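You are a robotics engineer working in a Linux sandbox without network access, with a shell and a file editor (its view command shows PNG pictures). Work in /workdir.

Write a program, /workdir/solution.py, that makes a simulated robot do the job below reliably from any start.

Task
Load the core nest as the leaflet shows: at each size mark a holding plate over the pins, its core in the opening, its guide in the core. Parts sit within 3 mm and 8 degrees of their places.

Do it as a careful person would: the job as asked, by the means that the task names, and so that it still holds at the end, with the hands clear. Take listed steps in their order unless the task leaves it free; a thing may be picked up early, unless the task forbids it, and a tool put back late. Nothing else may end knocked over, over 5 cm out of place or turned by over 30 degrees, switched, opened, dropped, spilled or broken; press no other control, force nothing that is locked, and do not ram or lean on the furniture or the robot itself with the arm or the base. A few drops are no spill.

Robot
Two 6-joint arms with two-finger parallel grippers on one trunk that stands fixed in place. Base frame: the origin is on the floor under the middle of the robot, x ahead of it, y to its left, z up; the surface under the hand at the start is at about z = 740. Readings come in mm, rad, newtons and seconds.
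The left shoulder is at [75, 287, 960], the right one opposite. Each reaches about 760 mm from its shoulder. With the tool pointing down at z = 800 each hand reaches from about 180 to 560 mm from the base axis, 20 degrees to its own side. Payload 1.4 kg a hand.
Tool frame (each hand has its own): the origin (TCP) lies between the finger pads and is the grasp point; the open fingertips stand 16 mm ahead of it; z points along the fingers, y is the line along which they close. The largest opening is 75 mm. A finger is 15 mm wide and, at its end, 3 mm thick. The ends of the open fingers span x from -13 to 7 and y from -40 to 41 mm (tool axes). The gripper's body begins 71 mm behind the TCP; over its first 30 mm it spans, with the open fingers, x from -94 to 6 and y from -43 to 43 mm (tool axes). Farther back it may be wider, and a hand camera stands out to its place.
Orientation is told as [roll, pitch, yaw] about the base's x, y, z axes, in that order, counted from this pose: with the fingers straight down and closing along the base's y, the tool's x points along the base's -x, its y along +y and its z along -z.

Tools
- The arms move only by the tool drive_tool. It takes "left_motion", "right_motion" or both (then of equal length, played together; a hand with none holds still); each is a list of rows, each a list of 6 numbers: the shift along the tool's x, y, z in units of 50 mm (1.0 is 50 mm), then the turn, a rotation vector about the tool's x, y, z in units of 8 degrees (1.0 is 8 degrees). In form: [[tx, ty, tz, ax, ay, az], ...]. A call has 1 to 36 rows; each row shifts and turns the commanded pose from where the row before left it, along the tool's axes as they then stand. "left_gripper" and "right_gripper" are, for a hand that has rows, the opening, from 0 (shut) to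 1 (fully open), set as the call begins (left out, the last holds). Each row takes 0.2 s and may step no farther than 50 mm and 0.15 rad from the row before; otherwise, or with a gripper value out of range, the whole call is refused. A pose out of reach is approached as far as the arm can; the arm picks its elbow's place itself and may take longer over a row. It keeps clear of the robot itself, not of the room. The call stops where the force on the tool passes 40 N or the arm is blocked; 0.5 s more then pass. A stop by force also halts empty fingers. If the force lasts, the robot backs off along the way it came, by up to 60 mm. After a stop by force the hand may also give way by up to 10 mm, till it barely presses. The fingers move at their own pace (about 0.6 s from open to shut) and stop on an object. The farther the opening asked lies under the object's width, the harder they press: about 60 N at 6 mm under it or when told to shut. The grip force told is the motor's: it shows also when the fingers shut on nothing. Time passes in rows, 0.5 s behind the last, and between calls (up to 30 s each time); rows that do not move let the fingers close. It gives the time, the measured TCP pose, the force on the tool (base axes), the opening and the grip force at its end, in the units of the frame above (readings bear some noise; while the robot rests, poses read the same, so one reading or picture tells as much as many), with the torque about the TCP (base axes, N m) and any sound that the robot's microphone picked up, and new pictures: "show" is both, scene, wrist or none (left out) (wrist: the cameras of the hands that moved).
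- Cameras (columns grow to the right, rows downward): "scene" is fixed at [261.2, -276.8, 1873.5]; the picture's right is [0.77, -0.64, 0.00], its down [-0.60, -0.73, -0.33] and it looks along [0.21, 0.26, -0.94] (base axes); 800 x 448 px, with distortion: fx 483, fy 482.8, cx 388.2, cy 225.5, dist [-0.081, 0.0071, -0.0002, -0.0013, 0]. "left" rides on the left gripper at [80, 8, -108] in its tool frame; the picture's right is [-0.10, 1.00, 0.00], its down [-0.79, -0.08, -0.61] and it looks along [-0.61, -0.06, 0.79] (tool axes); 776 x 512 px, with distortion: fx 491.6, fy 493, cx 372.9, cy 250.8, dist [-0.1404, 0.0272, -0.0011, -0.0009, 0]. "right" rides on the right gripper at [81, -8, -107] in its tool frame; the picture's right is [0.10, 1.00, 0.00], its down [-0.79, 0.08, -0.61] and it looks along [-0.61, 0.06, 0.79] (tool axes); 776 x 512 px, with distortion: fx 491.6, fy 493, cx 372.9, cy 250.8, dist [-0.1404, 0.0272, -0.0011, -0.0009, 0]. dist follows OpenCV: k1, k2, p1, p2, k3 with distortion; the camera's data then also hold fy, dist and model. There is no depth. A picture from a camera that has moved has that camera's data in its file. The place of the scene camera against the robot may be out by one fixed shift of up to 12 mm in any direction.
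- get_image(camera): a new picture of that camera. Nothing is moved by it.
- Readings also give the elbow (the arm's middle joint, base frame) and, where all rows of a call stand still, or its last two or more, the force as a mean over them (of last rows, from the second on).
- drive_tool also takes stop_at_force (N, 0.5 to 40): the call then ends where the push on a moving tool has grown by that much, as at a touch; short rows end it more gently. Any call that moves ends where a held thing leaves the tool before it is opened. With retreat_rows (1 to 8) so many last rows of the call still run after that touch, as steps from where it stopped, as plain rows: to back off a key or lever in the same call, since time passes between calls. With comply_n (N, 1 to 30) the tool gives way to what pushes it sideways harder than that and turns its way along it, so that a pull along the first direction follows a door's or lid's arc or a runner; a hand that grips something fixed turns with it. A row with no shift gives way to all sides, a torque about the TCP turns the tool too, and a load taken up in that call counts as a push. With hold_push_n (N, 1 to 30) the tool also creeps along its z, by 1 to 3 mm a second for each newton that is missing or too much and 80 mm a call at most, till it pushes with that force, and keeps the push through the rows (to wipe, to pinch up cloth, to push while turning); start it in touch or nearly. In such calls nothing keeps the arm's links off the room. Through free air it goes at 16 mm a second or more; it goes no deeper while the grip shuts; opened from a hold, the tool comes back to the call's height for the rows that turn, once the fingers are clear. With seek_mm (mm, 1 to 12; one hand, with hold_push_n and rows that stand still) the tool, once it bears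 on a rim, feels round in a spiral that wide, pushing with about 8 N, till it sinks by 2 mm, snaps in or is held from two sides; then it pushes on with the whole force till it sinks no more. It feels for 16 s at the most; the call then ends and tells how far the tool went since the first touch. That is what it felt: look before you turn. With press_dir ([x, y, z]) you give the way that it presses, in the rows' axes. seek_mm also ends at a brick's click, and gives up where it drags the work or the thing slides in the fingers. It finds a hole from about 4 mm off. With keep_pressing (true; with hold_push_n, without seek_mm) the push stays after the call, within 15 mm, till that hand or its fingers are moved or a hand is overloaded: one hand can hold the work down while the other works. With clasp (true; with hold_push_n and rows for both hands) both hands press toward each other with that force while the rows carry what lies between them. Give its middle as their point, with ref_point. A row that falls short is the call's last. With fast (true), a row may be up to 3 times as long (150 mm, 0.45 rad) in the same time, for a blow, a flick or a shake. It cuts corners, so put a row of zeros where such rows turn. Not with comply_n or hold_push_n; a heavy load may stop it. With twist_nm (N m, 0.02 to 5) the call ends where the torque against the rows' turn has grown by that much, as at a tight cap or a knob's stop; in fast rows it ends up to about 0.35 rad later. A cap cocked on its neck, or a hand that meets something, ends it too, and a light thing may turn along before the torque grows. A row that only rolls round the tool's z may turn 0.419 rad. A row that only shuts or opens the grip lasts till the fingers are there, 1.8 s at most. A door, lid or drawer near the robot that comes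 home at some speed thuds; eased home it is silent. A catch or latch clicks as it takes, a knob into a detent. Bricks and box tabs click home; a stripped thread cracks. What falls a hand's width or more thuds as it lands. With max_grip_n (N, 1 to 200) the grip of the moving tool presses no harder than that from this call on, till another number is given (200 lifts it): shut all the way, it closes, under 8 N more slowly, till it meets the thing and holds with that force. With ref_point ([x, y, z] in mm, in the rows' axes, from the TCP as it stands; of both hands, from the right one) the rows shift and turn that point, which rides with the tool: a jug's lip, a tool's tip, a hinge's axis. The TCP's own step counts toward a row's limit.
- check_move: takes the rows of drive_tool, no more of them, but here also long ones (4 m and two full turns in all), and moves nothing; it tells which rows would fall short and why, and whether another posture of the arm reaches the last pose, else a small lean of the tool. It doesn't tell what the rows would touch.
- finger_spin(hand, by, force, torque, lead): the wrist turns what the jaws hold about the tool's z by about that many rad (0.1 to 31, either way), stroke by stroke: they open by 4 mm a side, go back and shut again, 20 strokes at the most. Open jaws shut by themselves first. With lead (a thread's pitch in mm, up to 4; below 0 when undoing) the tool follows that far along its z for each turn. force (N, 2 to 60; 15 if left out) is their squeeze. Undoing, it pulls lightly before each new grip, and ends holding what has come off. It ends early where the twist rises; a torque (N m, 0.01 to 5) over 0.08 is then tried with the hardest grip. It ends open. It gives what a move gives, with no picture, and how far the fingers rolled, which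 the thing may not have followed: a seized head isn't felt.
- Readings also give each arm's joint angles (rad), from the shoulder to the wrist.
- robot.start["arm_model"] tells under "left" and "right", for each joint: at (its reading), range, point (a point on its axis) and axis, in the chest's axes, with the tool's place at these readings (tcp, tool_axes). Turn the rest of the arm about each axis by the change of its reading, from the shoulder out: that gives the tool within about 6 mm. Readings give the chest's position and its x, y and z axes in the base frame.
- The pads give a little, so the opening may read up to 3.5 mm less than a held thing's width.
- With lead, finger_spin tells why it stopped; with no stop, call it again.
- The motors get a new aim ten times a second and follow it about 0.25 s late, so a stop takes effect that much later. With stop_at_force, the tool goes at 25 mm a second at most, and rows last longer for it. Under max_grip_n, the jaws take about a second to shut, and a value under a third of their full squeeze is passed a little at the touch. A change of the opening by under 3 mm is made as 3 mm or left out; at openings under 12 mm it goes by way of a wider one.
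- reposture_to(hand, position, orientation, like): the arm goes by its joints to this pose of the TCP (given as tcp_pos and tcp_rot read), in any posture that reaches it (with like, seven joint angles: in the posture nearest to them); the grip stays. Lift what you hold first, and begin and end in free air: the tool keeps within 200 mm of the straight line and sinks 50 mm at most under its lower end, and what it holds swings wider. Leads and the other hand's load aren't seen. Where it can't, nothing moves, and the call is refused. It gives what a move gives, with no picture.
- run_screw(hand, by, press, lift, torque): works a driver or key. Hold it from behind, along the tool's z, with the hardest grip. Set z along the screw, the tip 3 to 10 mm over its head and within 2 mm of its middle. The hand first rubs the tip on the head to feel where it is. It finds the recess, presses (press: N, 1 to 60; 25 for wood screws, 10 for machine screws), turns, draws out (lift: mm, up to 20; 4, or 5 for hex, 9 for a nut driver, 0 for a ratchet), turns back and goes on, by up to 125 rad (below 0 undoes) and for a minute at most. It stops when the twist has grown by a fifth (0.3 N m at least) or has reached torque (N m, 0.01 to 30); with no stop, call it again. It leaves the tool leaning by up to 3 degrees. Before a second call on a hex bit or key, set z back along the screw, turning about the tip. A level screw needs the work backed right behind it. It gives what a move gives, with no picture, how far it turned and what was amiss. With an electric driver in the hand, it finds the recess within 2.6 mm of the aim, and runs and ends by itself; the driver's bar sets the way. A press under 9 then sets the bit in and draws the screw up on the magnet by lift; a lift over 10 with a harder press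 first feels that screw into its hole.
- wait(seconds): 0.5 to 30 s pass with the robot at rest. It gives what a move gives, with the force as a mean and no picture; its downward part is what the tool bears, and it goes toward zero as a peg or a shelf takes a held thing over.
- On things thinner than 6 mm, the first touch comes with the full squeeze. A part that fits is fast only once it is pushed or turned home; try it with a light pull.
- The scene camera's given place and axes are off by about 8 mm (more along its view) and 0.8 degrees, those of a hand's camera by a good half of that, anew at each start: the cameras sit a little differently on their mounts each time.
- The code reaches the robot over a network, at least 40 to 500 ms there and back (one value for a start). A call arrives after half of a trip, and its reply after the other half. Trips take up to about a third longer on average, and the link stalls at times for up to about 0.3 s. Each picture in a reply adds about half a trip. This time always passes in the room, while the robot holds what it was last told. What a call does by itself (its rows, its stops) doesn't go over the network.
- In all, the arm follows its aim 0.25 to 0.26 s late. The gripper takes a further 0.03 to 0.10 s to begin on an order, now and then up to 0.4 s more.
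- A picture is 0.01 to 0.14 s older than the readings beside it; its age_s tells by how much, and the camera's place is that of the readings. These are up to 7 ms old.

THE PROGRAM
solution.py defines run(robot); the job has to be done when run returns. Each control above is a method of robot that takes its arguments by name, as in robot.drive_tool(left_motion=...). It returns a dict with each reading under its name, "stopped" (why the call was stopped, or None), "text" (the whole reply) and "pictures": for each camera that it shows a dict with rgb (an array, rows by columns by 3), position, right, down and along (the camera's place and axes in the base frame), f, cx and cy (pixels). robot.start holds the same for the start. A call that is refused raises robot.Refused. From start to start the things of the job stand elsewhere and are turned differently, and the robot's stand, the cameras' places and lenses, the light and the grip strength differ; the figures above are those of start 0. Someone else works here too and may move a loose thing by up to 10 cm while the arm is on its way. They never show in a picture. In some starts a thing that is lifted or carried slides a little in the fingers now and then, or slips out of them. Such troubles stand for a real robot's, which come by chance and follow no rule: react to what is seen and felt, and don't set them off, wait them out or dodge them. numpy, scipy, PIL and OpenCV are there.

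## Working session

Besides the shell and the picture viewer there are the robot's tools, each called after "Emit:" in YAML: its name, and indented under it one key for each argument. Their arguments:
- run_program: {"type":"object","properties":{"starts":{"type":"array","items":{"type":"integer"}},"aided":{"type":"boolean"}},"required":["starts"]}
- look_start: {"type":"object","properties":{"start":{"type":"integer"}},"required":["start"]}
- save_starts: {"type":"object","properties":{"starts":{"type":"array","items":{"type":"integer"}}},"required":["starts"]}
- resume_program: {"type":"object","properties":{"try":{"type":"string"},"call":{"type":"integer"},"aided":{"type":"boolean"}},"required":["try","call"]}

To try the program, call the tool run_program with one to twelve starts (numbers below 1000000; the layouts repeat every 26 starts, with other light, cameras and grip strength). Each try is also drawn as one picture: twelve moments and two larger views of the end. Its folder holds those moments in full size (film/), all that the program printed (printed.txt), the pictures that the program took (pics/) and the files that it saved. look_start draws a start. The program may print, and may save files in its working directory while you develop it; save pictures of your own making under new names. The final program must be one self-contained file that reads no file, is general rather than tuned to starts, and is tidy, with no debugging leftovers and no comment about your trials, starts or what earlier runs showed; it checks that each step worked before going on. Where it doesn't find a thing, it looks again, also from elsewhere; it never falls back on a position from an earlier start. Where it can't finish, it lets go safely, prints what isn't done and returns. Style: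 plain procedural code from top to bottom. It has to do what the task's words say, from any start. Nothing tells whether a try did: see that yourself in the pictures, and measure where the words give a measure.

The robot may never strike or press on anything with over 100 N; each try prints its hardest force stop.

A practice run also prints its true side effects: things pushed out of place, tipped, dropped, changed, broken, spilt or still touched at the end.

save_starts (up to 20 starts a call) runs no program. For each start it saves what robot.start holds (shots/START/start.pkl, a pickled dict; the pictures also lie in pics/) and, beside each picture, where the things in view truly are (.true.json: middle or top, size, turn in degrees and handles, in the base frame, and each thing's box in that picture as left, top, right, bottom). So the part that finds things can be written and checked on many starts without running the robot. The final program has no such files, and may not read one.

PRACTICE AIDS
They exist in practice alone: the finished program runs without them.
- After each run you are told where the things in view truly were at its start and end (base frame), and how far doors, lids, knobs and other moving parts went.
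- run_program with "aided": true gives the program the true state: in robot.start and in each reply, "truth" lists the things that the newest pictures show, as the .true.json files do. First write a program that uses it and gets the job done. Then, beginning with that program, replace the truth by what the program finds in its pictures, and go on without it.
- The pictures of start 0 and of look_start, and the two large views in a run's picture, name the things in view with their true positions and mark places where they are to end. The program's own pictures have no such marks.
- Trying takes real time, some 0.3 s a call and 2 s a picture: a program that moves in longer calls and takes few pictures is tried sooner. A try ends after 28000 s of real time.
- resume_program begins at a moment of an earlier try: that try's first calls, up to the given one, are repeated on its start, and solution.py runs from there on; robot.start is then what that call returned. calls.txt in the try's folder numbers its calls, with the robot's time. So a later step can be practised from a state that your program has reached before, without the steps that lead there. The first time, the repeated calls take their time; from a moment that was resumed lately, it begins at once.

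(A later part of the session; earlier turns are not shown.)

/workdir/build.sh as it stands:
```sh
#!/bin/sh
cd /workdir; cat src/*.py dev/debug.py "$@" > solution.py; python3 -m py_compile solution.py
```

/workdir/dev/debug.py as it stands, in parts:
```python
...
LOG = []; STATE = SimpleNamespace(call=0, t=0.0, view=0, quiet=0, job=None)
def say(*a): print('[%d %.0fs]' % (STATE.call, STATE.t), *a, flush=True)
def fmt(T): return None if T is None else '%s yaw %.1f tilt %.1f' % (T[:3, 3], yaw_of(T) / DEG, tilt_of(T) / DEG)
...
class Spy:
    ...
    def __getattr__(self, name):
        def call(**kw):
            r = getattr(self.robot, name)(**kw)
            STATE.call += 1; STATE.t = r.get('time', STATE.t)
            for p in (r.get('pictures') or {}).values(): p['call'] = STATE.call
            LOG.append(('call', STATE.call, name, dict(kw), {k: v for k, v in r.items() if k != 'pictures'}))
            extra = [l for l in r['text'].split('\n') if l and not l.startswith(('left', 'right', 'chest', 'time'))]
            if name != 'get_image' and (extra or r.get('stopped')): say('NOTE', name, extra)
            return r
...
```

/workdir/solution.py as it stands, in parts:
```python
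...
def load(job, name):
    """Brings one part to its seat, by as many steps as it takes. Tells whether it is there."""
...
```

View /workdir/runs/014_start0/film.png

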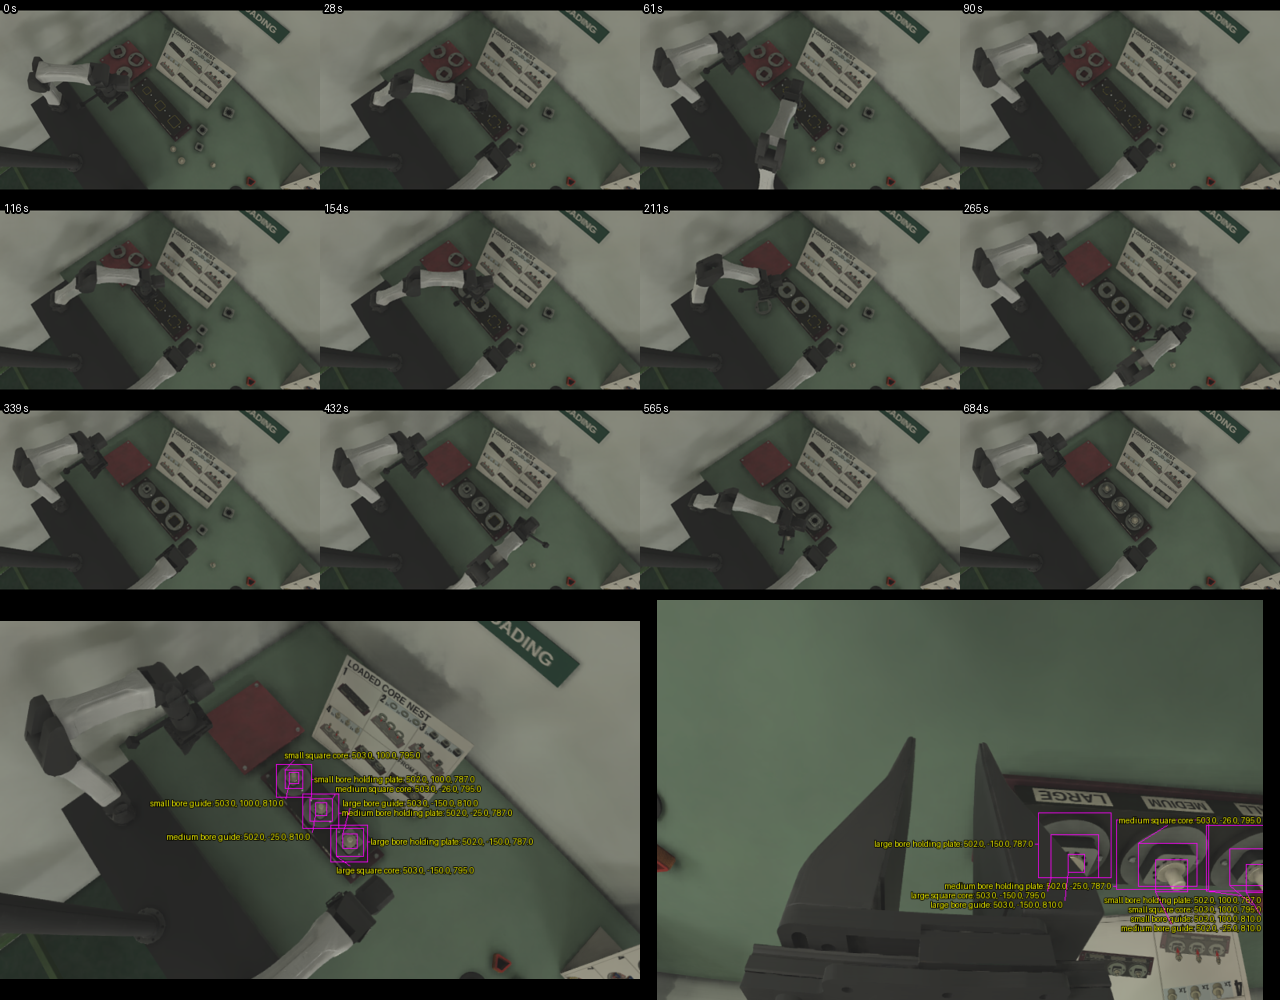

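```bash
cd /workdir; cp solution.py old/sol_014.py; python3 - <<'E'
import re
s=open('dev/debug.py').read()
s=s.replace("""def say(*a): print('[%d %.0fs]' % (STATE.call, STATE.t), *a, flush=True)""",
"""NOTES = open('notes.txt', 'w')
def say(*a):
    print('[%d %.0fs]' % (STATE.call, STATE.t), *a, flush=True, file=NOTES)
    if str(a[0]).startswith(('NOT', 'SURVEY', 'PICK', 'END', '!')): print('[%d]' % STATE.call, ' '.join(map(str, a))[:130], flush=True)""")
open('dev/debug.py','w').write(s)
E
./build.sh; python3 - <<'E'
import pickle,numpy as np
s=pickle.load(open('/workdir/shots/0/start.pkl','rb'))
print(np.array(s['arm_model']['right']['range']))
E
```

```text
[[-2.58309  3.01942]
 [-1.53589  2.05949]
 [ 0.       0.     ]
 [ 0.03491  3.05433]
 [-1.53589  1.53589]
 [ 0.03491  3.10669]
 [-2.05949  2.05949]]
```

Emit:
run_program:
  starts: [1,6,8,9,10,11,38,13,15,18,23,25]

```text
start 1: the program ran to its end; ended at 584 s after 212 calls; force stops 0; side effects: none; picture: runs/015_start1/film.png
truly, at the start (base frame, mm): small bore holding plate middle [464.0, 283.0, 773.0], turned -78.0 degrees; small square core middle [625.0, -494.0, 753.0], turned 84.0 degrees; small bore guide middle [432.0, -507.0, 762.0], turned -20.0 degrees; medium bore holding plate middle [492.0, 413.0, 773.0], turned -96.0 degrees; medium square core middle [541.0, -340.0, 753.0], turned -96.0 degrees; medium bore guide middle [369.0, -181.0, 762.0], turned -45.0 degrees; large bore holding plate middle [578.0, 336.0, 773.0], turned -42.0 degrees; large square core middle [693.0, -328.0, 753.0], turned 44.0 degrees; large bore guide middle [395.0, -253.0, 762.0], turned 139.0 degrees
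truly, at the end (base frame, mm): small bore holding plate middle [502.0, 100.0, 787.0], turned -90.0 degrees; small square core middle [625.0, -494.0, 753.0], turned 84.0 degrees; small bore guide middle [432.0, -507.0, 762.0], turned -20.0 degrees; medium bore holding plate middle [501.0, -25.0, 787.0], turned 90.0 degrees; medium square core middle [541.0, -340.0, 753.0], turned -96.0 degrees; medium bore guide middle [369.0, -181.0, 762.0], turned -45.0 degrees; large bore holding plate middle [578.0, 336.0, 773.0], turned -42.0 degrees; large square core middle [693.0, -328.0, 753.0], turned 44.0 degrees; large bore guide middle [395.0, -253.0, 762.0], turned 139.0 degrees
 1']
[205] NOTE drive_tool ['the left forearm leant on something, up to 29 N', 'stops so far: 1']
[206] NOTE drive_tool ['the left forearm leant on something, up to 8 N', 'stops so far: 1']
[207] NOTE drive_tool ['the left forearm leant on something, up to 23 N', 'stops so far: 1']
[208] NOTE drive_tool ['the left forearm leant on something, up to 7 N', 'stops so far: 1']
[209] NOTE drive_tool ['stops so far: 1']
[210] NOTE drive_tool ['stops so far: 1']
[211] NOTE drive_tool ['the left forearm leant on something, up to 27 N', 'stops so far: 1']
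Traceback (most recent call last):
  File "solution.py", line 1432, in _
    try: orig(Spy(robot))
         ~~~~^^^^^^^^^^^^
  File "solution.py", line 1319, in run
    work(job)
    ~~~~^^^^^
  File "solution.py", line 1312, in work
    if (base_of(name) == NEST or base_of(name) in job.seated) and load(job, name):
                                                                  ~~~~^^^^^^^^^^^
  File "solution.py", line 1301, in load
    if bring_nearer(job, name):
       ~~~~~~~~~~~~^^^^^^^^^^^
  File "solution.py", line 1285, in bring_nearer
    elif pick(job, name, plan):
         ~~~~^^^^^^^^^^^^^^^^^
  File "solution.py", line 1353, in <lambda>
    orig = globals()[name]; globals()[name] = lambda *a, **k: f(orig, *a, **k)
                                                              ~^^^^^^^^^^^^^^^
  File "solution.py", line 1409, in _
    r = orig(job, name, plan)
  File "solution.py", line 1160, in pick
    draw_off(arm)
    ~~~~~~~~^^^^^
  File "solution.py", line 1129, in draw_off
    command_afresh(arm)
    ~~~~~~~~~~~~~~^^^^^
  File "solution.py", line 698, in command_afresh
    take_readings(arm, arm.robot.reposture_to(hand=arm.hand, position=T[:3, 3].tolist(),
                       ~~~~~~~~~~~~~~~~~~~~~~^^^^^^^^^^^^^^^^^^^^^^^^^^^^^^^^^^^^^^^^^^^
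  File "solution.py", line 1343, in call
    r = getattr(self.robot, name)(**kw)
Refused: it found no way there; nothing moved
[211] END cpu 25

start 6: the program ran to its end; ended at 1172 s after 590 calls; force stops 0; side effects: none; picture: runs/015_start6/film.png
truly, at the start (base frame, mm): small bore holding plate middle [464.0, 233.0, 773.0], turned -78.0 degrees; small square core middle [524.0, -511.0, 753.0], turned 155.0 degrees; small bore guide middle [326.0, -392.0, 762.0], turned 166.0 degrees; medium bore holding plate middle [481.0, 373.0, 773.0], turned -125.0 degrees; medium square core middle [550.0, -420.0, 753.0], turned 168.0 degrees; medium bore guide middle [263.0, -272.0, 762.0], turned 151.0 degrees; large bore holding plate middle [553.0, 293.0, 773.0], turned -34.0 degrees; large square core middle [654.0, -417.0, 753.0], turned -45.0 degrees; large bore guide middle [476.0, -429.0, 762.0], turned -63.0 degrees
truly, at the end (base frame, mm): small bore holding plate middle [502.0, 50.0, 787.0], turned -90.0 degrees; small square core middle [502.0, 50.0, 795.0], turned 180.0 degrees; small bore guide middle [502.0, 50.0, 810.0], turned -119.0 degrees; medium bore holding plate middle [502.0, -75.0, 787.0], turned 90.0 degrees; medium square core middle [502.0, -76.0, 795.0], turned 0.0 degrees; medium bore guide middle [502.0, -76.0, 810.0], turned -120.0 degrees; large bore holding plate middle [502.0, -200.0, 787.0], turned -90.0 degrees; large square core middle [503.0, -201.0, 795.0], turned 180.0 degrees; large bore guide middle [503.0, -200.0, 810.0], turned -16.0 degrees
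[138] NOTE drive_tool ['the right tool went since the first touch: [0.7, 1.0, -2.4]']
[272] NOTE drive_tool ['the right tool went since the first touch: [0.2, -0.4, -0.1]']
[292] NOTE drive_tool ['the right tool went since the first touch: [0.6, 0.0, 0.0]']
[358] NOTE drive_tool ['the right tool went since the first touch: [0.2, 0.1, -7.6]', 'stopped in row 3 (right hand): it sank and bears 
[429] NOTE drive_tool ['the right tool went since the first touch: [0.3, 0.3, 0.1]']
[449] NOTE drive_tool ['the right tool went since the first touch: [0.3, -0.3, 0.0]']
[469] NOTE drive_tool ['the right tool went since the first touch: [0.5, -0.2, 0.0]']
[497] NOTE drive_tool ['the right tool went since the first touch: [0.3, 0.0, -1.2]']
[513] NOTE drive_tool ['the right tool went since the first touch: [0.4, -0.5, -0.4]']
[529] NOTE drive_tool ['the right tool went since the first touch: [0.6, -0.5, -0.8]']
[590] END cpu 39

start 8: the program ran to its end; ended at 908 s after 446 calls; force stops 0; side effects: none; picture: runs/015_start8/film.png
truly, at the start (base frame, mm): small bore holding plate middle [464.0, 283.0, 773.0], turned -78.0 degrees; small square core middle [670.0, -522.0, 753.0], turned 101.0 degrees; small bore guide middle [419.0, -525.0, 762.0], turned -101.0 degrees; medium bore holding plate middle [458.0, 419.0, 773.0], turned -106.0 degrees; medium square core middle [525.0, -312.0, 753.0], turned -73.0 degrees; medium bore guide middle [327.0, -192.0, 762.0], turned 164.0 degrees; large bore holding plate middle [560.0, 382.0, 773.0], turned -26.0 degrees; large square core middle [615.0, -374.0, 753.0], turned 81.0 degrees; large bore guide middle [380.0, -261.0, 762.0], turned -79.0 degrees; coil keeper middle [505.0, -665.0, 749.0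], turned -90.0 degrees; blue coil middle [505.0, -765.0, 750.0], turned 16.0 degrees
truly, at the end (base frame, mm): small bore holding plate middle [502.0, 100.0, 787.0], turned -90.0 degrees; small square core middle [397.0, 103.0, 761.0], turned -179.0 degrees; small bore guide middle [506.0, 99.0, 804.0], turned -57.0 degrees; medium bore holding plate middle [502.0, -25.0, 787.0], turned -90.0 degrees; medium square core middle [503.0, -26.0, 795.0], turned -90.0 degrees; medium bore guide middle [503.0, -25.0, 810.0], turned -180.0 degrees; large bore holding plate middle [502.0, -150.0, 787.0], turned -90.0 degrees; large square core middle [503.0, -149.0, 795.0], turned -180.0 degrees; large bore guide middle [503.0, -149.0, 810.0], turned -137.0 degrees
[270] PICK FAILED 36.1
[286] PICK FAILED 36.1
[310] NOTE drive_tool ['the left tool went since the first touch: [0.1, 0.3, -0.1]']
[330] NOTE drive_tool ['the left tool went since the first touch: [0.3, 0.4, -0.1]']
[350] NOTE drive_tool ['the left tool went since the first touch: [0.4, 0.5, -0.1]']
[359] NOT SEEN ('guide', 0) 10 q 0.20/76
[446] END cpu 30

start 9: the program ran to its end; ended at 937 s after 463 calls; force stops 1, the hardest at 40 N; side effects: none; picture: runs/015_start9/film.png
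truly, at the start (base frame, mm): small bore holding plate middle [464.0, 283.0, 773.0], turned -78.0 degrees; small square core middle [566.0, -475.0, 753.0], turned -4.0 degrees; small bore guide middle [443.0, -377.0, 762.0], turned -145.0 degrees; medium bore holding plate middle [511.0, 443.0, 773.0], turned -112.0 degrees; medium square core middle [564.0, -291.0, 753.0], turned 120.0 degrees; large bore holding plate middle [580.0, 357.0, 773.0], turned -67.0 degrees; large square core middle [724.0, -343.0, 753.0], turned -39.0 degrees; large bore guide middle [615.0, -398.0, 762.0], turned -36.0 degrees; blue coil middle [505.0, -765.0, 750.0], turned 16.0 degrees
truly, at the end (base frame, mm): small bore holding plate middle [502.0, 100.0, 787.0], turned -90.0 degrees; small square core middle [502.0, 100.0, 795.0], turned -90.0 degrees; small bore guide middle [502.0, 100.0, 810.0], turned -86.0 degrees; medium bore holding plate middle [502.0, -25.0, 787.0], turned -90.0 degrees; medium square core middle [503.0, -25.0, 795.0], turned 90.0 degrees; medium bore guide middle [502.0, -25.0, 810.0], turned -127.0 degrees; large bore holding plate middle [498.0, -168.0, 787.0], turned 179.0 degrees; large square core middle [724.0, -343.0, 753.0], turned -39.0 degrees; large bore guide middle [615.0, -398.0, 762.0], turned -36.0 degrees
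 the hardest at 40 N']
[411] NOTE reposture_to ['stops so far: 1, the hardest at 40 N']
[413] NOTE drive_tool ['stops so far: 1, the hardest at 40 N']
[414] NOTE drive_tool ['stops so far: 1, the hardest at 40 N']
[416] NOTE drive_tool ['stops so far: 1, the hardest at 40 N']
[418] NOTE drive_tool ['stops so far: 1, the hardest at 40 N']
[419] NOTE drive_tool ['stops so far: 1, the hardest at 40 N']
[420] NOTE drive_tool ['stops so far: 1, the hardest at 40 N']
[421] NOTE drive_tool ['stops so far: 1, the hardest at 40 N']
[423] NOTE drive_tool ['stops so far: 1, the hardest at 40 N']
[425] NOTE drive_tool ['stops so far: 1, the hardest at 40 N']
[427] NOTE drive_tool ['stops so far: 1, the hardest at 40 N']
[428] NOTE drive_tool ['stops so far: 1, the hardest at 40 N']
[429] NOTE drive_tool ['stops so far: 1, the hardest at 40 N']
[431] NOTE drive_tool ['stops so far: 1, the hardest at 40 N']
[432] NOTE drive_tool ['stops so far: 1, the hardest at 40 N']
[433] NOTE drive_tool ['stops so far: 1, the hardest at 40 N']
[434] NOTE reposture_to ['stops so far: 1, the hardest at 40 N']
[436] NOTE drive_tool ['stops so far: 1, the hardest at 40 N']
[437] NOTE drive_tool ['stops so far: 1, the hardest at 40 N']
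[438] NOT SEEN ('guide', 1) 14 q 0.00/86
[438] PICK FAILED 29.6
[439] NOTE drive_tool ['stops so far: 1, the hardest at 40 N']
[441] NOTE drive_tool ['stops so far: 1, the hardest at 40 N']
[443] NOTE drive_tool ['stops so far: 1, the hardest at 40 N']
[445] NOTE drive_tool ['stops so far: 1, the hardest at 40 N']
[446] NOTE drive_tool ['stops so far: 1, the hardest at 40 N']
[447] NOTE drive_tool ['stops so far: 1, the hardest at 40 N']
[448] NOTE drive_tool ['stops so far: 1, the hardest at 40 N']
[450] NOTE drive_tool ['stops so far: 1, the hardest at 40 N']
[452] NOTE drive_tool ['stops so far: 1, the hardest at 40 N']
[454] NOTE drive_tool ['stops so far: 1, the hardest at 40 N']
[455] NOTE drive_tool ['stops so far: 1, the hardest at 40 N']
[456] NOTE drive_tool ['stops so far: 1, the hardest at 40 N']
[458] NOTE drive_tool ['stops so far: 1, the hardest at 40 N']
[459] NOTE drive_tool ['stops so far: 1, the hardest at 40 N']
[460] NOTE drive_tool ['stops so far: 1, the hardest at 40 N']
[461] NOTE reposture_to ['stops so far: 1, the hardest at 40 N']
[463] NOTE drive_tool ['stops so far: 1, the hardest at 40 N']
Not done: the large plate is not seated.
Not done: the large core is not seated.
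Not done: the large guide is not seated.
[463] END cpu 40

start 10: the program ran to its end; ended at 1069 s after 513 calls; force stops 0; side effects: none; picture: runs/015_start10/film.png
truly, at the start (base frame, mm): small bore holding plate middle [431.0, 342.0, 773.0], turned -92.0 degrees; small square core middle [442.0, -341.0, 753.0], turned -1.0 degrees; small bore guide middle [333.0, -417.0, 762.0], turned -25.0 degrees; medium bore holding plate middle [461.0, 524.0, 773.0], turned -124.0 degrees; medium square core middle [564.0, -240.0, 753.0], turned -130.0 degrees; medium bore guide middle [456.0, -226.0, 762.0], turned 172.0 degrees; large bore holding plate middle [606.0, 471.0, 773.0], turned -58.0 degrees; large square core middle [665.0, -256.0, 753.0], turned 171.0 degrees; large bore guide middle [339.0, -246.0, 762.0], turned 162.0 degrees; coil keeper middle [505.0, -565.0, 749.0], turned -90.0 degrees; blue coil middle [505.0, -665.0, 750.0], turned 16.0 degrees; red coil middle [605.0, -570.0, 750.0], turned 16.0 degrees; red coil middle [490.0, -750.0, 750.0], turned -30.0 degrees
truly, at the end (base frame, mm): small bore holding plate middle [502.0, 200.0, 787.0], turned -90.0 degrees; small square core middle [503.0, 200.0, 795.0], turned 180.0 degrees; medium bore holding plate middle [502.0, 75.0, 787.0], turned -90.0 degrees; medium square core middle [503.0, 75.0, 795.0], turned -89.0 degrees; medium bore guide middle [503.0, 75.0, 810.0], turned -145.0 degrees; large bore holding plate middle [502.0, -50.0, 787.0], turned -90.0 degrees; large square core middle [503.0, -50.0, 795.0], turned -180.0 degrees; large bore guide middle [502.0, -49.0, 810.0], turned -65.0 degrees; coil keeper middle [505.0, -565.0, 749.0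], turned -90.0 degrees
[124] NOT SEEN ('plate', 2) 14 q 0.06/140
[124] PICK FAILED 37.0
[217] NOT SEATED ('core', 0) [0. 0. 0.] tilt 0.0 q 0.00/0 q 0.00/0
[333] NOTE drive_tool ['the right tool went since the first touch: [1.0, -0.3, -1.1]']
[353] NOTE drive_tool ['the right tool went since the first touch: [-0.6, 0.5, -0.1]']
[373] NOTE drive_tool ['the right tool went since the first touch: [0.2, 0.4, -0.1]']
[513] END cpu 36

start 11: the program ran to its end; ended at 592 s after 254 calls; force stops 0; side effects: none; picture: runs/015_start11/film.png
truly, at the start (base frame, mm): small bore holding plate middle [464.0, 183.0, 773.0], turned -78.0 degrees; small square core middle [501.0, -567.0, 753.0], turned 22.0 degrees; small bore guide middle [282.0, -603.0, 762.0], turned -118.0 degrees; medium bore holding plate middle [485.0, 325.0, 773.0], turned -97.0 degrees; medium square core middle [622.0, -447.0, 753.0], turned 7.0 degrees; medium bore guide middle [526.0, -396.0, 762.0], turned -54.0 degrees; large bore holding plate middle [581.0, 259.0, 773.0], turned -79.0 degrees; large square core middle [739.0, -476.0, 753.0], turned -56.0 degrees; large bore guide middle [324.0, -474.0, 762.0], turned 165.0 degrees
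truly, at the end (base frame, mm): small bore holding plate middle [502.0, 0.0, 787.0], turned -90.0 degrees; small square core middle [502.0, 0.0, 795.0], turned 90.0 degrees; small bore guide middle [502.0, -1.0, 810.0], turned -29.0 degrees; medium bore holding plate middle [403.0, 126.0, 765.0], turned -142.0 degrees; medium square core middle [622.0, -447.0, 753.0], turned 7.0 degrees; medium bore guide middle [526.0, -396.0, 762.0], turned -54.0 degrees; large bore holding plate middle [328.0, 73.0, 752.0], turned -91.0 degrees; large square core middle [739.0, -476.0, 753.0], turned -56.0 degrees; large bore guide middle [324.0, -474.0, 762.0], turned 165.0 degrees
[77] NOTE drive_tool ['stopped in row 24 (left hand): the held thing left the tool; the commanded pose is now the measured one']
[114] SURVEY MISSED [('plate', 1)]
[135] NOT SEEN ('plate', 2) 14 q 0.24/127
[135] PICK FAILED 37.1
[141] NOT SEEN ('plate', 2) 14 q 0.36/129
[141] PICK FAILED 37.1
[147] NOT SEEN ('plate', 2) 14 q 0.35/129
[147] PICK FAILED 37.1
[153] NOT SEEN ('plate', 2) 14 q 0.29/126
[153] PICK FAILED 37.1
[159] NOT SEEN ('plate', 2) 14 q 0.33/129
[159] PICK FAILED 37.1
[165] NOT SEEN ('plate', 2) 14 q 0.36/131
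[165] PICK FAILED 37.1
[171] NOT SEEN ('plate', 2) 14 q 0.31/126
[171] PICK FAILED 37.1
[177] NOT SEEN ('plate', 2) 14 q 0.34/130
[177] PICK FAILED 37.1
[183] NOT SEEN ('plate', 2) 14 q 0.37/129
[183] PICK FAILED 37.1
[189] NOT SEEN ('plate', 2) 14 q 0.34/133
[189] PICK FAILED 37.1
[195] NOT SEEN ('plate', 2) 14 q 0.38/128
[195] PICK FAILED 37.1
Not done: the medium plate is not seated.
Not done: the large plate is not seated.
Not done: the medium core is not seated.
Not done: the large core is not seated.
Not done: the medium guide is not seated.
Not done: the large guide is not seated.
[254] END cpu 41

start 38: the program ran to its end; ended at 1335 s after 589 calls; force stops 0; side effects: none; picture: runs/015_start38/film.png
truly, at the start (base frame, mm): small bore holding plate middle [464.0, 483.0, 773.0], turned -78.0 degrees; small square core middle [492.0, -98.0, 753.0], turned 52.0 degrees; small bore guide middle [392.0, -179.0, 762.0], turned 38.0 degrees; medium bore holding plate middle [486.0, 611.0, 773.0], turned -92.0 degrees; medium square core middle [585.0, -98.0, 753.0], turned -93.0 degrees; medium bore guide middle [291.0, 98.0, 762.0], turned -100.0 degrees; large bore holding plate middle [585.0, 517.0, 773.0], turned -60.0 degrees; large square core middle [695.0, -195.0, 753.0], turned 20.0 degrees; large bore guide middle [544.0, -197.0, 762.0], turned 165.0 degrees; coil keeper middle [505.0, -465.0, 749.0], turned -90.0 degrees; blue coil middle [505.0, -565.0, 750.0], turned 16.0 degrees; red coil middle [490.0, -650.0, 750.0], turned -30.0 degrees; red coil middle [605.0, -470.0, 750.0], turned 16.0 degrees; yellow coil middle [595.0, -550.0, 750.0], turned 39.0 degrees; yellow coil middle [585.0, -635.0, 750.0], turned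 -30.0 degrees
truly, at the end (base frame, mm): small bore holding plate middle [502.0, 300.0, 787.0], turned -90.0 degrees; small square core middle [501.0, 300.0, 795.0], turned -90.0 degrees; small bore guide middle [501.0, 300.0, 810.0], turned 98.0 degrees; medium bore holding plate middle [502.0, 175.0, 787.0], turned -90.0 degrees; medium square core middle [503.0, 175.0, 795.0], turned -90.0 degrees; medium bore guide middle [503.0, 175.0, 810.0], turned 2.0 degrees; large bore holding plate middle [502.0, 49.0, 787.0], turned -90.0 degrees; large square core middle [503.0, 49.0, 795.0], turned 179.0 degrees; large bore guide middle [502.0, 50.0, 810.0], turned 177.0 degrees; coil keeper middle [505.0, -465.0, 749.0], turned -90.0 degrees; blue coil middle [505.0, -565.0, 750.0], turned 16.0 degrees; red coil middle [605.0, -470.0, 750.0], turned 16.0 degrees
[62] NOTE drive_tool ['the left tool went since the first touch: [-2.5, 4.8, -12.8]', 'stopped in row 3 (left hand): it sank and bears 
[145] NOTE drive_tool ['the left tool went since the first touch: [3.9, 2.3, -4.6]']
[165] NOTE drive_tool ['the left tool went since the first touch: [0.0, -0.6, -7.6]', 'stopped in row 3 (left hand): it sank and bears a
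[171] NOT SEATED ('plate', 2) [-6.   1.6  0.2] tilt 0.7 q 0.25/83 q 0.56/39
[204] NOTE drive_tool ['the left tool went since the first touch: [-1.2, -2.6, -5.0]']
[228] NOT SEATED ('plate', 2) [ 0.6  1.3 -5. ] tilt 0.6 q 0.12/112 q 0.49/43
[448] NOTE drive_tool ['the left tool went since the first touch: [0.4, 0.4, 0.2]']
[468] NOTE drive_tool ['the left tool went since the first touch: [0.4, -0.4, 0.0]']
[488] NOTE drive_tool ['the left tool went since the first touch: [0.1, -0.6, -0.2]']
[498] NOT SEEN ('guide', 0) 10 q 0.31/71
[589] END cpu 46

start 13: the program ran to its end; ended at 709 s after 326 calls; force stops 0; side effects: none; picture: runs/015_start13/film.png
truly, at the start (base frame, mm): small bore holding plate middle [464.0, 333.0, 773.0], turned -78.0 degrees; small square core middle [536.0, -427.0, 753.0], turned 76.0 degrees; small bore guide middle [461.0, -348.0, 762.0], turned -175.0 degrees; medium bore holding plate middle [497.0, 475.0, 773.0], turned -101.0 degrees; medium square core middle [541.0, -240.0, 753.0], turned -93.0 degrees; medium bore guide middle [421.0, -242.0, 762.0], turned -126.0 degrees; large bore holding plate middle [569.0, 381.0, 773.0], turned -64.0 degrees; large square core middle [642.0, -257.0, 753.0], turned 130.0 degrees; large bore guide middle [337.0, -201.0, 762.0], turned 104.0 degrees; coil keeper middle [505.0, -615.0, 749.0], turned -90.0 degrees; blue coil middle [505.0, -715.0, 750.0], turned 16.0 degrees; red coil middle [605.0, -620.0, 750.0], turned 16.0 degrees; leaflet middle [718.0, 47.0, 873.0], turned -90.0 degrees
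truly, at the end (base frame, mm): small bore holding plate middle [502.0, 150.0, 787.0], turned -90.0 degrees; small square core middle [501.0, 150.0, 795.0], turned -90.0 degrees; small bore guide middle [502.0, 150.0, 810.0], turned -131.0 degrees; medium bore holding plate middle [502.0, 25.0, 787.0], turned -90.0 degrees; medium square core middle [503.0, 25.0, 795.0], turned -90.0 degrees; medium bore guide middle [503.0, 24.0, 810.0], turned -97.0 degrees; large bore holding plate middle [502.0, -101.0, 787.0], turned 90.0 degrees; large square core middle [502.0, -101.0, 795.0], turned 90.0 degrees; large bore guide middle [502.0, -100.0, 810.0], turned 13.0 degrees; coil keeper middle [505.0, -615.0, 749.0], turned -90.0 degrees
[326] END cpu 24

start 15: the program ran to its end; ended at 861 s after 399 calls; force stops 1, the hardest at 40 N; side effects: none; picture: runs/015_start15/film.png
truly, at the start (base frame, mm): small bore holding plate middle [464.0, 183.0, 773.0], turned -78.0 degrees; small square core middle [486.0, -551.0, 753.0], turned 66.0 degrees; small bore guide middle [396.0, -393.0, 762.0], turned -84.0 degrees; medium bore holding plate middle [495.0, 331.0, 773.0], turned -121.0 degrees; medium square core middle [550.0, -406.0, 753.0], turned -7.0 degrees; medium bore guide middle [306.0, -216.0, 762.0], turned 165.0 degrees; large bore holding plate middle [570.0, 238.0, 773.0], turned -52.0 degrees; large square core middle [683.0, -452.0, 753.0], turned -110.0 degrees; large bore guide middle [329.0, -374.0, 762.0], turned -71.0 degrees
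truly, at the end (base frame, mm): small bore holding plate middle [502.0, 0.0, 787.0], turned -90.0 degrees; small square core middle [502.0, 0.0, 795.0], turned 90.0 degrees; small bore guide middle [502.0, 0.0, 810.0], turned -41.0 degrees; medium bore holding plate middle [502.0, -125.0, 787.0], turned 90.0 degrees; medium square core middle [502.0, -125.0, 795.0], turned 91.0 degrees; medium bore guide middle [502.0, -125.0, 810.0], turned 89.0 degrees; large bore holding plate middle [502.0, -250.0, 787.0], turned -90.0 degrees; large square core middle [503.0, -250.0, 795.0], turned 90.0 degrees; large bore guide middle [503.0, -250.0, 810.0], turned -117.0 degrees
e hardest at 40 N']
[345] NOTE drive_tool ['stops so far: 1, the hardest at 40 N']
[346] NOTE drive_tool ['stops so far: 1, the hardest at 40 N']
[347] NOTE drive_tool ['stops so far: 1, the hardest at 40 N']
[348] NOTE drive_tool ['stops so far: 1, the hardest at 40 N']
[350] NOTE drive_tool ['stops so far: 1, the hardest at 40 N']
[351] NOTE drive_tool ['stops so far: 1, the hardest at 40 N']
[352] NOTE drive_tool ['stops so far: 1, the hardest at 40 N']
[353] NOTE reposture_to ['stops so far: 1, the hardest at 40 N']
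[355] NOTE drive_tool ['stops so far: 1, the hardest at 40 N']
[357] NOTE drive_tool ['stops so far: 1, the hardest at 40 N']
[359] NOTE drive_tool ['stops so far: 1, the hardest at 40 N']
[360] NOTE drive_tool ['stops so far: 1, the hardest at 40 N']
[361] NOTE drive_tool ['stops so far: 1, the hardest at 40 N']
[362] NOTE drive_tool ['stops so far: 1, the hardest at 40 N']
[364] NOTE drive_tool ['stops so far: 1, the hardest at 40 N']
[366] NOTE drive_tool ['stops so far: 1, the hardest at 40 N']
[368] NOTE drive_tool ['stops so far: 1, the hardest at 40 N']
[369] NOTE drive_tool ['stops so far: 1, the hardest at 40 N']
[370] NOTE drive_tool ['stops so far: 1, the hardest at 40 N']
[372] NOTE drive_tool ['stops so far: 1, the hardest at 40 N']
[373] NOTE drive_tool ['stops so far: 1, the hardest at 40 N']
[374] NOTE drive_tool ['stops so far: 1, the hardest at 40 N']
[375] NOTE reposture_to ['stops so far: 1, the hardest at 40 N']
[377] NOTE drive_tool ['stops so far: 1, the hardest at 40 N']
[379] NOTE drive_tool ['stops so far: 1, the hardest at 40 N']
[381] NOTE drive_tool ['stops so far: 1, the hardest at 40 N']
[382] NOTE drive_tool ['stops so far: 1, the hardest at 40 N']
[383] NOTE drive_tool ['stops so far: 1, the hardest at 40 N']
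[384] NOTE drive_tool ['stops so far: 1, the hardest at 40 N']
[386] NOTE drive_tool ['stops so far: 1, the hardest at 40 N']
[388] NOTE drive_tool ['stops so far: 1, the hardest at 40 N']
[390] NOTE drive_tool ['stops so far: 1, the hardest at 40 N']
[391] NOTE drive_tool ['stops so far: 1, the hardest at 40 N']
[392] NOTE drive_tool ['stops so far: 1, the hardest at 40 N']
[394] NOTE drive_tool ['stops so far: 1, the hardest at 40 N']
[395] NOTE drive_tool ['stops so far: 1, the hardest at 40 N']
[396] NOTE drive_tool ['stops so far: 1, the hardest at 40 N']
[397] NOTE reposture_to ['stops so far: 1, the hardest at 40 N']
[399] NOTE drive_tool ['stops so far: 1, the hardest at 40 N']
[399] END cpu 28

start 18: the program ran to its end; ended at 1028 s after 491 calls; force stops 1, the hardest at 40 N; side effects: none; picture: runs/015_start18/film.png
truly, at the start (base frame, mm): small bore holding plate middle [514.0, 333.0, 773.0], turned -78.0 degrees; small square core middle [649.0, -259.0, 753.0], turned 100.0 degrees; small bore guide middle [393.0, -391.0, 762.0], turned 126.0 degrees; medium bore holding plate middle [535.0, 467.0, 773.0], turned -110.0 degrees; medium square core middle [450.0, -231.0, 753.0], turned 1.0 degrees; medium bore guide middle [343.0, -282.0, 762.0], turned -83.0 degrees; large bore holding plate middle [625.0, 388.0, 773.0], turned -84.0 degrees; large square core middle [727.0, -372.0, 753.0], turned -123.0 degrees; large bore guide middle [542.0, -312.0, 762.0], turned 127.0 degrees; coil keeper middle [555.0, -615.0, 749.0], turned -90.0 degrees
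truly, at the end (base frame, mm): small bore holding plate middle [552.0, 150.0, 787.0], turned -90.0 degrees; small square core middle [553.0, 150.0, 795.0], turned -180.0 degrees; small bore guide middle [553.0, 150.0, 810.0], turned -147.0 degrees; medium bore holding plate middle [552.0, 24.0, 787.0], turned -90.0 degrees; medium square core middle [553.0, 24.0, 795.0], turned 0.0 degrees; medium bore guide middle [553.0, 24.0, 810.0], turned -103.0 degrees; large bore holding plate middle [571.0, -89.0, 796.0], turned 178.0 degrees; large square core middle [727.0, -372.0, 753.0], turned -123.0 degrees; large bore guide middle [542.0, -312.0, 762.0], turned 127.0 degrees
 1, the hardest at 40 N']
[441] NOTE drive_tool ['stops so far: 1, the hardest at 40 N']
[442] NOTE drive_tool ['stops so far: 1, the hardest at 40 N']
[444] NOTE drive_tool ['stops so far: 1, the hardest at 40 N']
[446] NOTE drive_tool ['stops so far: 1, the hardest at 40 N']
[447] NOTE drive_tool ['stops so far: 1, the hardest at 40 N']
[448] NOTE drive_tool ['stops so far: 1, the hardest at 40 N']
[449] NOTE drive_tool ['stops so far: 1, the hardest at 40 N']
[450] NOTE drive_tool ['stops so far: 1, the hardest at 40 N']
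[451] NOTE drive_tool ['stops so far: 1, the hardest at 40 N']
[453] NOTE drive_tool ['stops so far: 1, the hardest at 40 N']
[455] NOTE drive_tool ['stops so far: 1, the hardest at 40 N']
[457] NOTE drive_tool ['stops so far: 1, the hardest at 40 N']
[458] NOTE drive_tool ['stops so far: 1, the hardest at 40 N']
[459] NOTE drive_tool ['stops so far: 1, the hardest at 40 N']
[461] NOTE drive_tool ['stops so far: 1, the hardest at 40 N']
[462] NOTE drive_tool ['stops so far: 1, the hardest at 40 N']
[463] NOTE drive_tool ['stops so far: 1, the hardest at 40 N']
[464] NOTE reposture_to ['stops so far: 1, the hardest at 40 N']
[466] NOTE drive_tool ['stops so far: 1, the hardest at 40 N']
[467] NOTE drive_tool ['stops so far: 1, the hardest at 40 N']
[469] NOTE drive_tool ['stops so far: 1, the hardest at 40 N']
[471] NOTE drive_tool ['stops so far: 1, the hardest at 40 N']
[472] NOTE drive_tool ['stops so far: 1, the hardest at 40 N']
[473] NOTE drive_tool ['stops so far: 1, the hardest at 40 N']
[474] NOTE drive_tool ['stops so far: 1, the hardest at 40 N']
[476] NOTE drive_tool ['stops so far: 1, the hardest at 40 N']
[478] NOTE drive_tool ['stops so far: 1, the hardest at 40 N']
[480] NOTE drive_tool ['stops so far: 1, the hardest at 40 N']
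[481] NOTE drive_tool ['stops so far: 1, the hardest at 40 N']
[482] NOTE drive_tool ['stops so far: 1, the hardest at 40 N']
[483] NOTE drive_tool ['stops so far: 1, the hardest at 40 N']
[484] NOTE drive_tool ['stops so far: 1, the hardest at 40 N']
[486] NOTE drive_tool ['stops so far: 1, the hardest at 40 N']
[487] NOTE drive_tool ['stops so far: 1, the hardest at 40 N']
[488] NOTE drive_tool ['stops so far: 1, the hardest at 40 N']
[489] NOTE reposture_to ['stops so far: 1, the hardest at 40 N']
[491] NOTE drive_tool ['stops so far: 1, the hardest at 40 N']
Not done: the large plate is not seated.
Not done: the large core is not seated.
Not done: the large guide is not seated.
[491] END cpu 46

start 23: the program ran to its end; ended at 774 s after 416 calls; force stops 0; side effects: none; picture: runs/015_start23/film.png
truly, at the start (base frame, mm): small bore holding plate middle [483.0, 382.0, 773.0], turned -78.0 degrees; small square core middle [483.0, -387.0, 753.0], turned -148.0 degrees; small bore guide middle [418.0, -380.0, 762.0], turned 5.0 degrees; medium bore holding plate middle [504.0, 523.0, 773.0], turned -107.0 degrees; medium square core middle [593.0, -219.0, 753.0], turned -10.0 degrees; medium bore guide middle [392.0, -213.0, 762.0], turned -128.0 degrees; large bore holding plate middle [607.0, 438.0, 773.0], turned -58.0 degrees; large square core middle [692.0, -296.0, 753.0], turned 35.0 degrees; large bore guide middle [509.0, -225.0, 762.0], turned 55.0 degrees; coil keeper middle [505.0, -565.0, 749.0], turned -90.0 degrees; leaflet middle [699.0, 96.0, 873.0], turned -84.0 degrees; blue coil middle [505.0, -665.0, 750.0], turned 16.0 degrees
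truly, at the end (base frame, mm): small bore holding plate middle [502.0, 200.0, 787.0], turned -90.0 degrees; small square core middle [503.0, 200.0, 795.0], turned 90.0 degrees; small bore guide middle [503.0, 201.0, 810.0], turned 84.0 degrees; medium bore holding plate middle [502.0, 75.0, 787.0], turned -90.0 degrees; medium square core middle [503.0, 75.0, 795.0], turned -90.0 degrees; medium bore guide middle [503.0, 75.0, 810.0], turned -81.0 degrees; large bore holding plate middle [503.0, -50.0, 787.0], turned -90.0 degrees; large square core middle [503.0, -50.0, 795.0], turned 0.0 degrees; large bore guide middle [503.0, -49.0, 810.0], turned -124.0 degrees; coil keeper middle [505.0, -565.0, 749.0], turned -90.0 degrees
[46] NOT SEEN ('plate', 0) 14 q 0.04/138
[46] PICK FAILED 45.0
[56] NOTE drive_tool ['stopped in row 9 (left hand): the held thing left the tool; the commanded pose is now the measured one']
[218] NOTE drive_tool ['stopped in row 12 (left hand): the held thing left the tool; the commanded pose is now the measured one']
[416] END cpu 32

start 25: the program ran to its end; ended at 875 s after 416 calls; force stops 0; side effects: none; picture: runs/015_start25/film.png
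truly, at the start (base frame, mm): small bore holding plate middle [464.0, 283.0, 773.0], turned -78.0 degrees; small square core middle [460.0, -391.0, 753.0], turned 154.0 degrees; small bore guide middle [411.0, -468.0, 762.0], turned -70.0 degrees; medium bore holding plate middle [480.0, 437.0, 773.0], turned -120.0 degrees; medium square core middle [516.0, -299.0, 753.0], turned -99.0 degrees; medium bore guide middle [363.0, -219.0, 762.0], turned -131.0 degrees; large bore holding plate middle [584.0, 370.0, 773.0], turned -62.0 degrees; large square core middle [703.0, -307.0, 753.0], turned 145.0 degrees; large bore guide middle [376.0, -308.0, 762.0], turned -153.0 degrees
truly, at the end (base frame, mm): small bore holding plate middle [502.0, 100.0, 787.0], turned -90.0 degrees; small square core middle [501.0, 100.0, 795.0], turned -90.0 degrees; small bore guide middle [501.0, 100.0, 810.0], turned 16.0 degrees; medium bore holding plate middle [493.0, -12.0, 797.0], turned 90.0 degrees; medium square core middle [516.0, -299.0, 753.0], turned -99.0 degrees; medium bore guide middle [363.0, -219.0, 762.0], turned -131.0 degrees; large bore holding plate middle [502.0, -150.0, 787.0], turned 90.0 degrees; large square core middle [502.0, -150.0, 795.0], turned 0.0 degrees; large bore guide middle [502.0, -150.0, 810.0], turned 130.0 degrees
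[68] NOTE drive_tool ['the left tool went since the first touch: [0.5, 0.6, -2.5]']
[108] NOTE drive_tool ['the left tool went since the first touch: [-1.0, -0.4, -5.6]']
[128] NOTE drive_tool ['the left tool went since the first touch: [0.6, -0.1, -2.6]']
[148] NOTE drive_tool ['the left tool went since the first touch: [1.2, -0.1, -3.6]']
[189] SURVEY MISSED [('plate', 1)]
[229] NOTE drive_tool ['the right tool went since the first touch: [-2.9, -1.4, -13.5]', 'stopped in row 3 (right hand): it sank and bea
[277] NOTE drive_tool ['the left tool went since the first touch: [1.1, -0.4, 0.2]']
Not done: the medium plate is not seated.
Not done: the medium core is not seated.
Not done: the medium guide is not seated.
[416] END cpu 39
```

```bash
cd /workdir; sed -i "s/if l and not l.startswith(('left', 'right', 'chest', 'time'))/if l and not l.startswith(('left', 'right', 'chest', 'time', 'stops so'))/" dev/debug.py; cat > dev/notes.sh <<'E'
#!/bin/sh
# notes.sh RUN from to
awk -v a=${2:-0} -v b=${3:-9999} '{n=substr($1,2)+0} n>=a && n<=b' /workdir/runs/$1/notes.txt | grep -v "NOTE [a-z_]* \['stops so far" | cut -c1-${W:-210}
E
chmod +x dev/notes.sh; dev/notes.sh 015_start1 0 212 | grep -v "forearm leant" | tail -42; grep -c "leant" runs/015_start*/notes.txt; grep "leant" runs/015_start1/notes.txt | head -5
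```

```text
[6 8s] fingers right [  75.6   -8.9 -100. ] 0.28
[6 8s] fingers right [  81.8   -6.6 -109.6] 0.59
[21 47s] calibrated left 6 rms [0.4 0.4 0.8] errors [-8.4 -3.5  1.1] [ 2.1  0.3 -0.1 -2.7  0.1 -0.1 -0.4  2.3] [-0.1  1.6 -3.6] nest [507.2  -9.9]
[34 82s] calibrated right 6 rms [0.3 0.6 0.7] errors [11.8 -0.1  3.1] [1.6 0.3 1.  1.3 0.3 0.1 0.  1.3] [-0.3  0.5 -1.8] nest [507.2  -9.9]
[36 88s] spotted ('guide', 0) [ 447.  -498.2  740. ] yaw -0.0 tilt 0.4 q 0.85/92
[36 88s] spotted ('guide', 1) [ 372.6 -173.5  740. ] yaw -0.0 tilt 0.4 q 0.79/87
[36 88s] spotted ('guide', 2) [ 400.9 -244.3  739.7] yaw 0.0 tilt 0.4 q 0.79/84
[38 93s] spotted ('core', 0) [ 639.1 -480.1  738.2] yaw -4.8 tilt 0.6 q 0.97/145
[38 93s] spotted ('core', 1) [ 550.3 -328.7  738.6] yaw 86.0 tilt 0.3 q 0.99/122
[40 98s] spotted ('core', 2) [ 698.4 -310.7  734.7] yaw 45.7 tilt 0.7 q 0.97/137
[43 105s] spotted ('plate', 0) [455.  301.2 767.4] yaw 103.6 tilt 0.4 q 0.95/144
[43 105s] spotted ('plate', 1) [479.1 432.6 768.3] yaw 85.5 tilt 0.5 q 0.95/168
[43 105s] spotted ('plate', 2) [567.2 357.4 767.3] yaw 139.8 tilt 0.3 q 0.92/93
[43 105s] PLAN ('plate', 0) ('left', 0, True)
[52 125s]   picked 30.0 [ 0.4  0.1 -0.2] [-0.1 -0.2  0. ] q 0.89/123
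[54 129s] HELD SHIFTED [-0.6 -0.   3. ] [ 0.5 -0.7  0.4] q 0.83/123
[54 129s]   off [-2.4 -1.3 35.9] [-0.5  0.7 -0.3] q 0.83/123 q 0.70/56 base [-1.5  0.1  0.7] F [-1.4, 0.5, -4.7]
[57 133s]   off [ 1.1 -0.2 26.4] [-0.  -0.1  0.1] q 0.86/123 q 0.80/55 base [-1.8  0.1  1.5] F [6.6, -3.5, -6.2]
[60 140s]   steps 3 [-0.9  0.7  0.2] [-0.2  0.5  5.9]
[61 140s]   off [0.  0.5 0.8] [-0.1 -0.1  0.4] q 0.84/123 q 0.56/45 base [-2.1  0.2  1. ] F [-0.3, -1.0, -0.4]
[66 147s] SEATED ('plate', 0) [-0.6 -0.2  0.9] tilt 0.5 q 0.88/140 q 0.72/89
[66 147s] PLAN ('plate', 1) ('left', 0, False)
[76 173s]   picked 25.9 [-0.4  0.2 -0.4] [ 0.3 -0.7 -0.1] q 0.95/116
[84 192s] PLAN ('plate', 1) ('right', 4, True)
[108 242s] PICK FAILED 37.0
[129 272s] spotted ('plate', 1) [328.3 188.7 745.8] yaw 151.3 tilt 1.0 q 0.95/133
[129 272s] PLAN ('plate', 1) ('right', 12, True)
[132 280s] PLAN ('plate', 1) ('right', 12, True)
[141 296s]   picked 25.9 [0.  0.1 0.6] [-0.7 -0.7 -0.2] q 0.82/128
[143 302s]   off [ 0.5 -0.7 33.9] [-0.2  0.2  0.2] q 0.81/128 q 0.73/60 base [0.5 0.2 2.4] F [4.2, 2.3, -5.7]
[145 304s]   off [ 2.4  0.5 28.6] [ 0.2 -0.4 -0.1] q 0.84/128 q 0.72/54 base [0.1 1.2 2.3] F [4.4, 3.5, -4.5]
[148 311s]   steps 3 [-0.2 -1.1 -0.4] [ 2.3  2.2 19.2]
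[149 311s]   off [ 3.1  1.6 16.1] [ 0.3 -1.1 -0. ] q 0.85/128 q 0.89/46 base [-0.5  1.9  0. ] F [1.6, 1.3, 4.7]
[150 329s] NOTE drive_tool ['the right tool went since the first touch: [-0.4, 1.1, -3.7]', 'stops so far: 1']
[151 329s]   off [ 4.   3.1 16.6] [ 0.5 -6.8 -0.1] q 0.83/127 q 0.79/42 base [-1.9  1.  -1. ] F [-4.7, -3.7, 5.6]
[153 332s]   off [-1.7 -0.6 21.8] [-0.5 -4.7 -0.1] q 0.83/128 q 0.75/57 base [-0.8  1.8  2.1] F [-2.3, -1.9, -4.4]
[159 344s]   off [-0.6 -0.9  3.8] [ 0.1  0.6 -0.1] q 0.82/126 q 0.98/51 base [-1.1  1.9  2.5] F [4.8, 2.9, -4.9]
[166 360s]   steps 7 [-0.4 -0.6 -9.7] [-0.1 -0.4  4.4]
[167 360s]   off [ 0.1 -0.4  1.2] [ 0.3 -0.2  0. ] q 0.81/124 q 0.98/48 base [-1.3  1.9 -0.4] F [1.6, 0.8, 6.3]
[172 368s] SEATED ('plate', 1) [ 1.3 -0.8  1.3] tilt 0.5 q 0.81/143 q 0.77/69
[172 368s] PLAN ('plate', 2) ('left', 12, False)
[211 584s] END cpu 25
runs/015_start1/notes.txt:41
runs/015_start10/notes.txt:0
runs/015_start11/notes.txt:0
runs/015_start13/notes.txt:0
runs/015_start15/notes.txt:0
runs/015_start18/notes.txt:0
runs/015_start23/notes.txt:0
runs/015_start25/notes.txt:0
runs/015_start38/notes.txt:0
runs/015_start6/notes.txt:0
runs/015_start8/notes.txt:0
runs/015_start9/notes.txt:0
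[117 257s] NOTE drive_tool ['the left forearm leant on something, up to 16 N']
[119 259s] NOTE drive_tool ['the left forearm leant on something, up to 15 N']
[121 261s] NOTE drive_tool ['the left forearm leant on something, up to 20 N']
[123 264s] NOTE drive_tool ['the left forearm leant on something, up to 21 N']
[125 266s] NOTE drive_tool ['the left forearm leant on something, up to 23 N']
```

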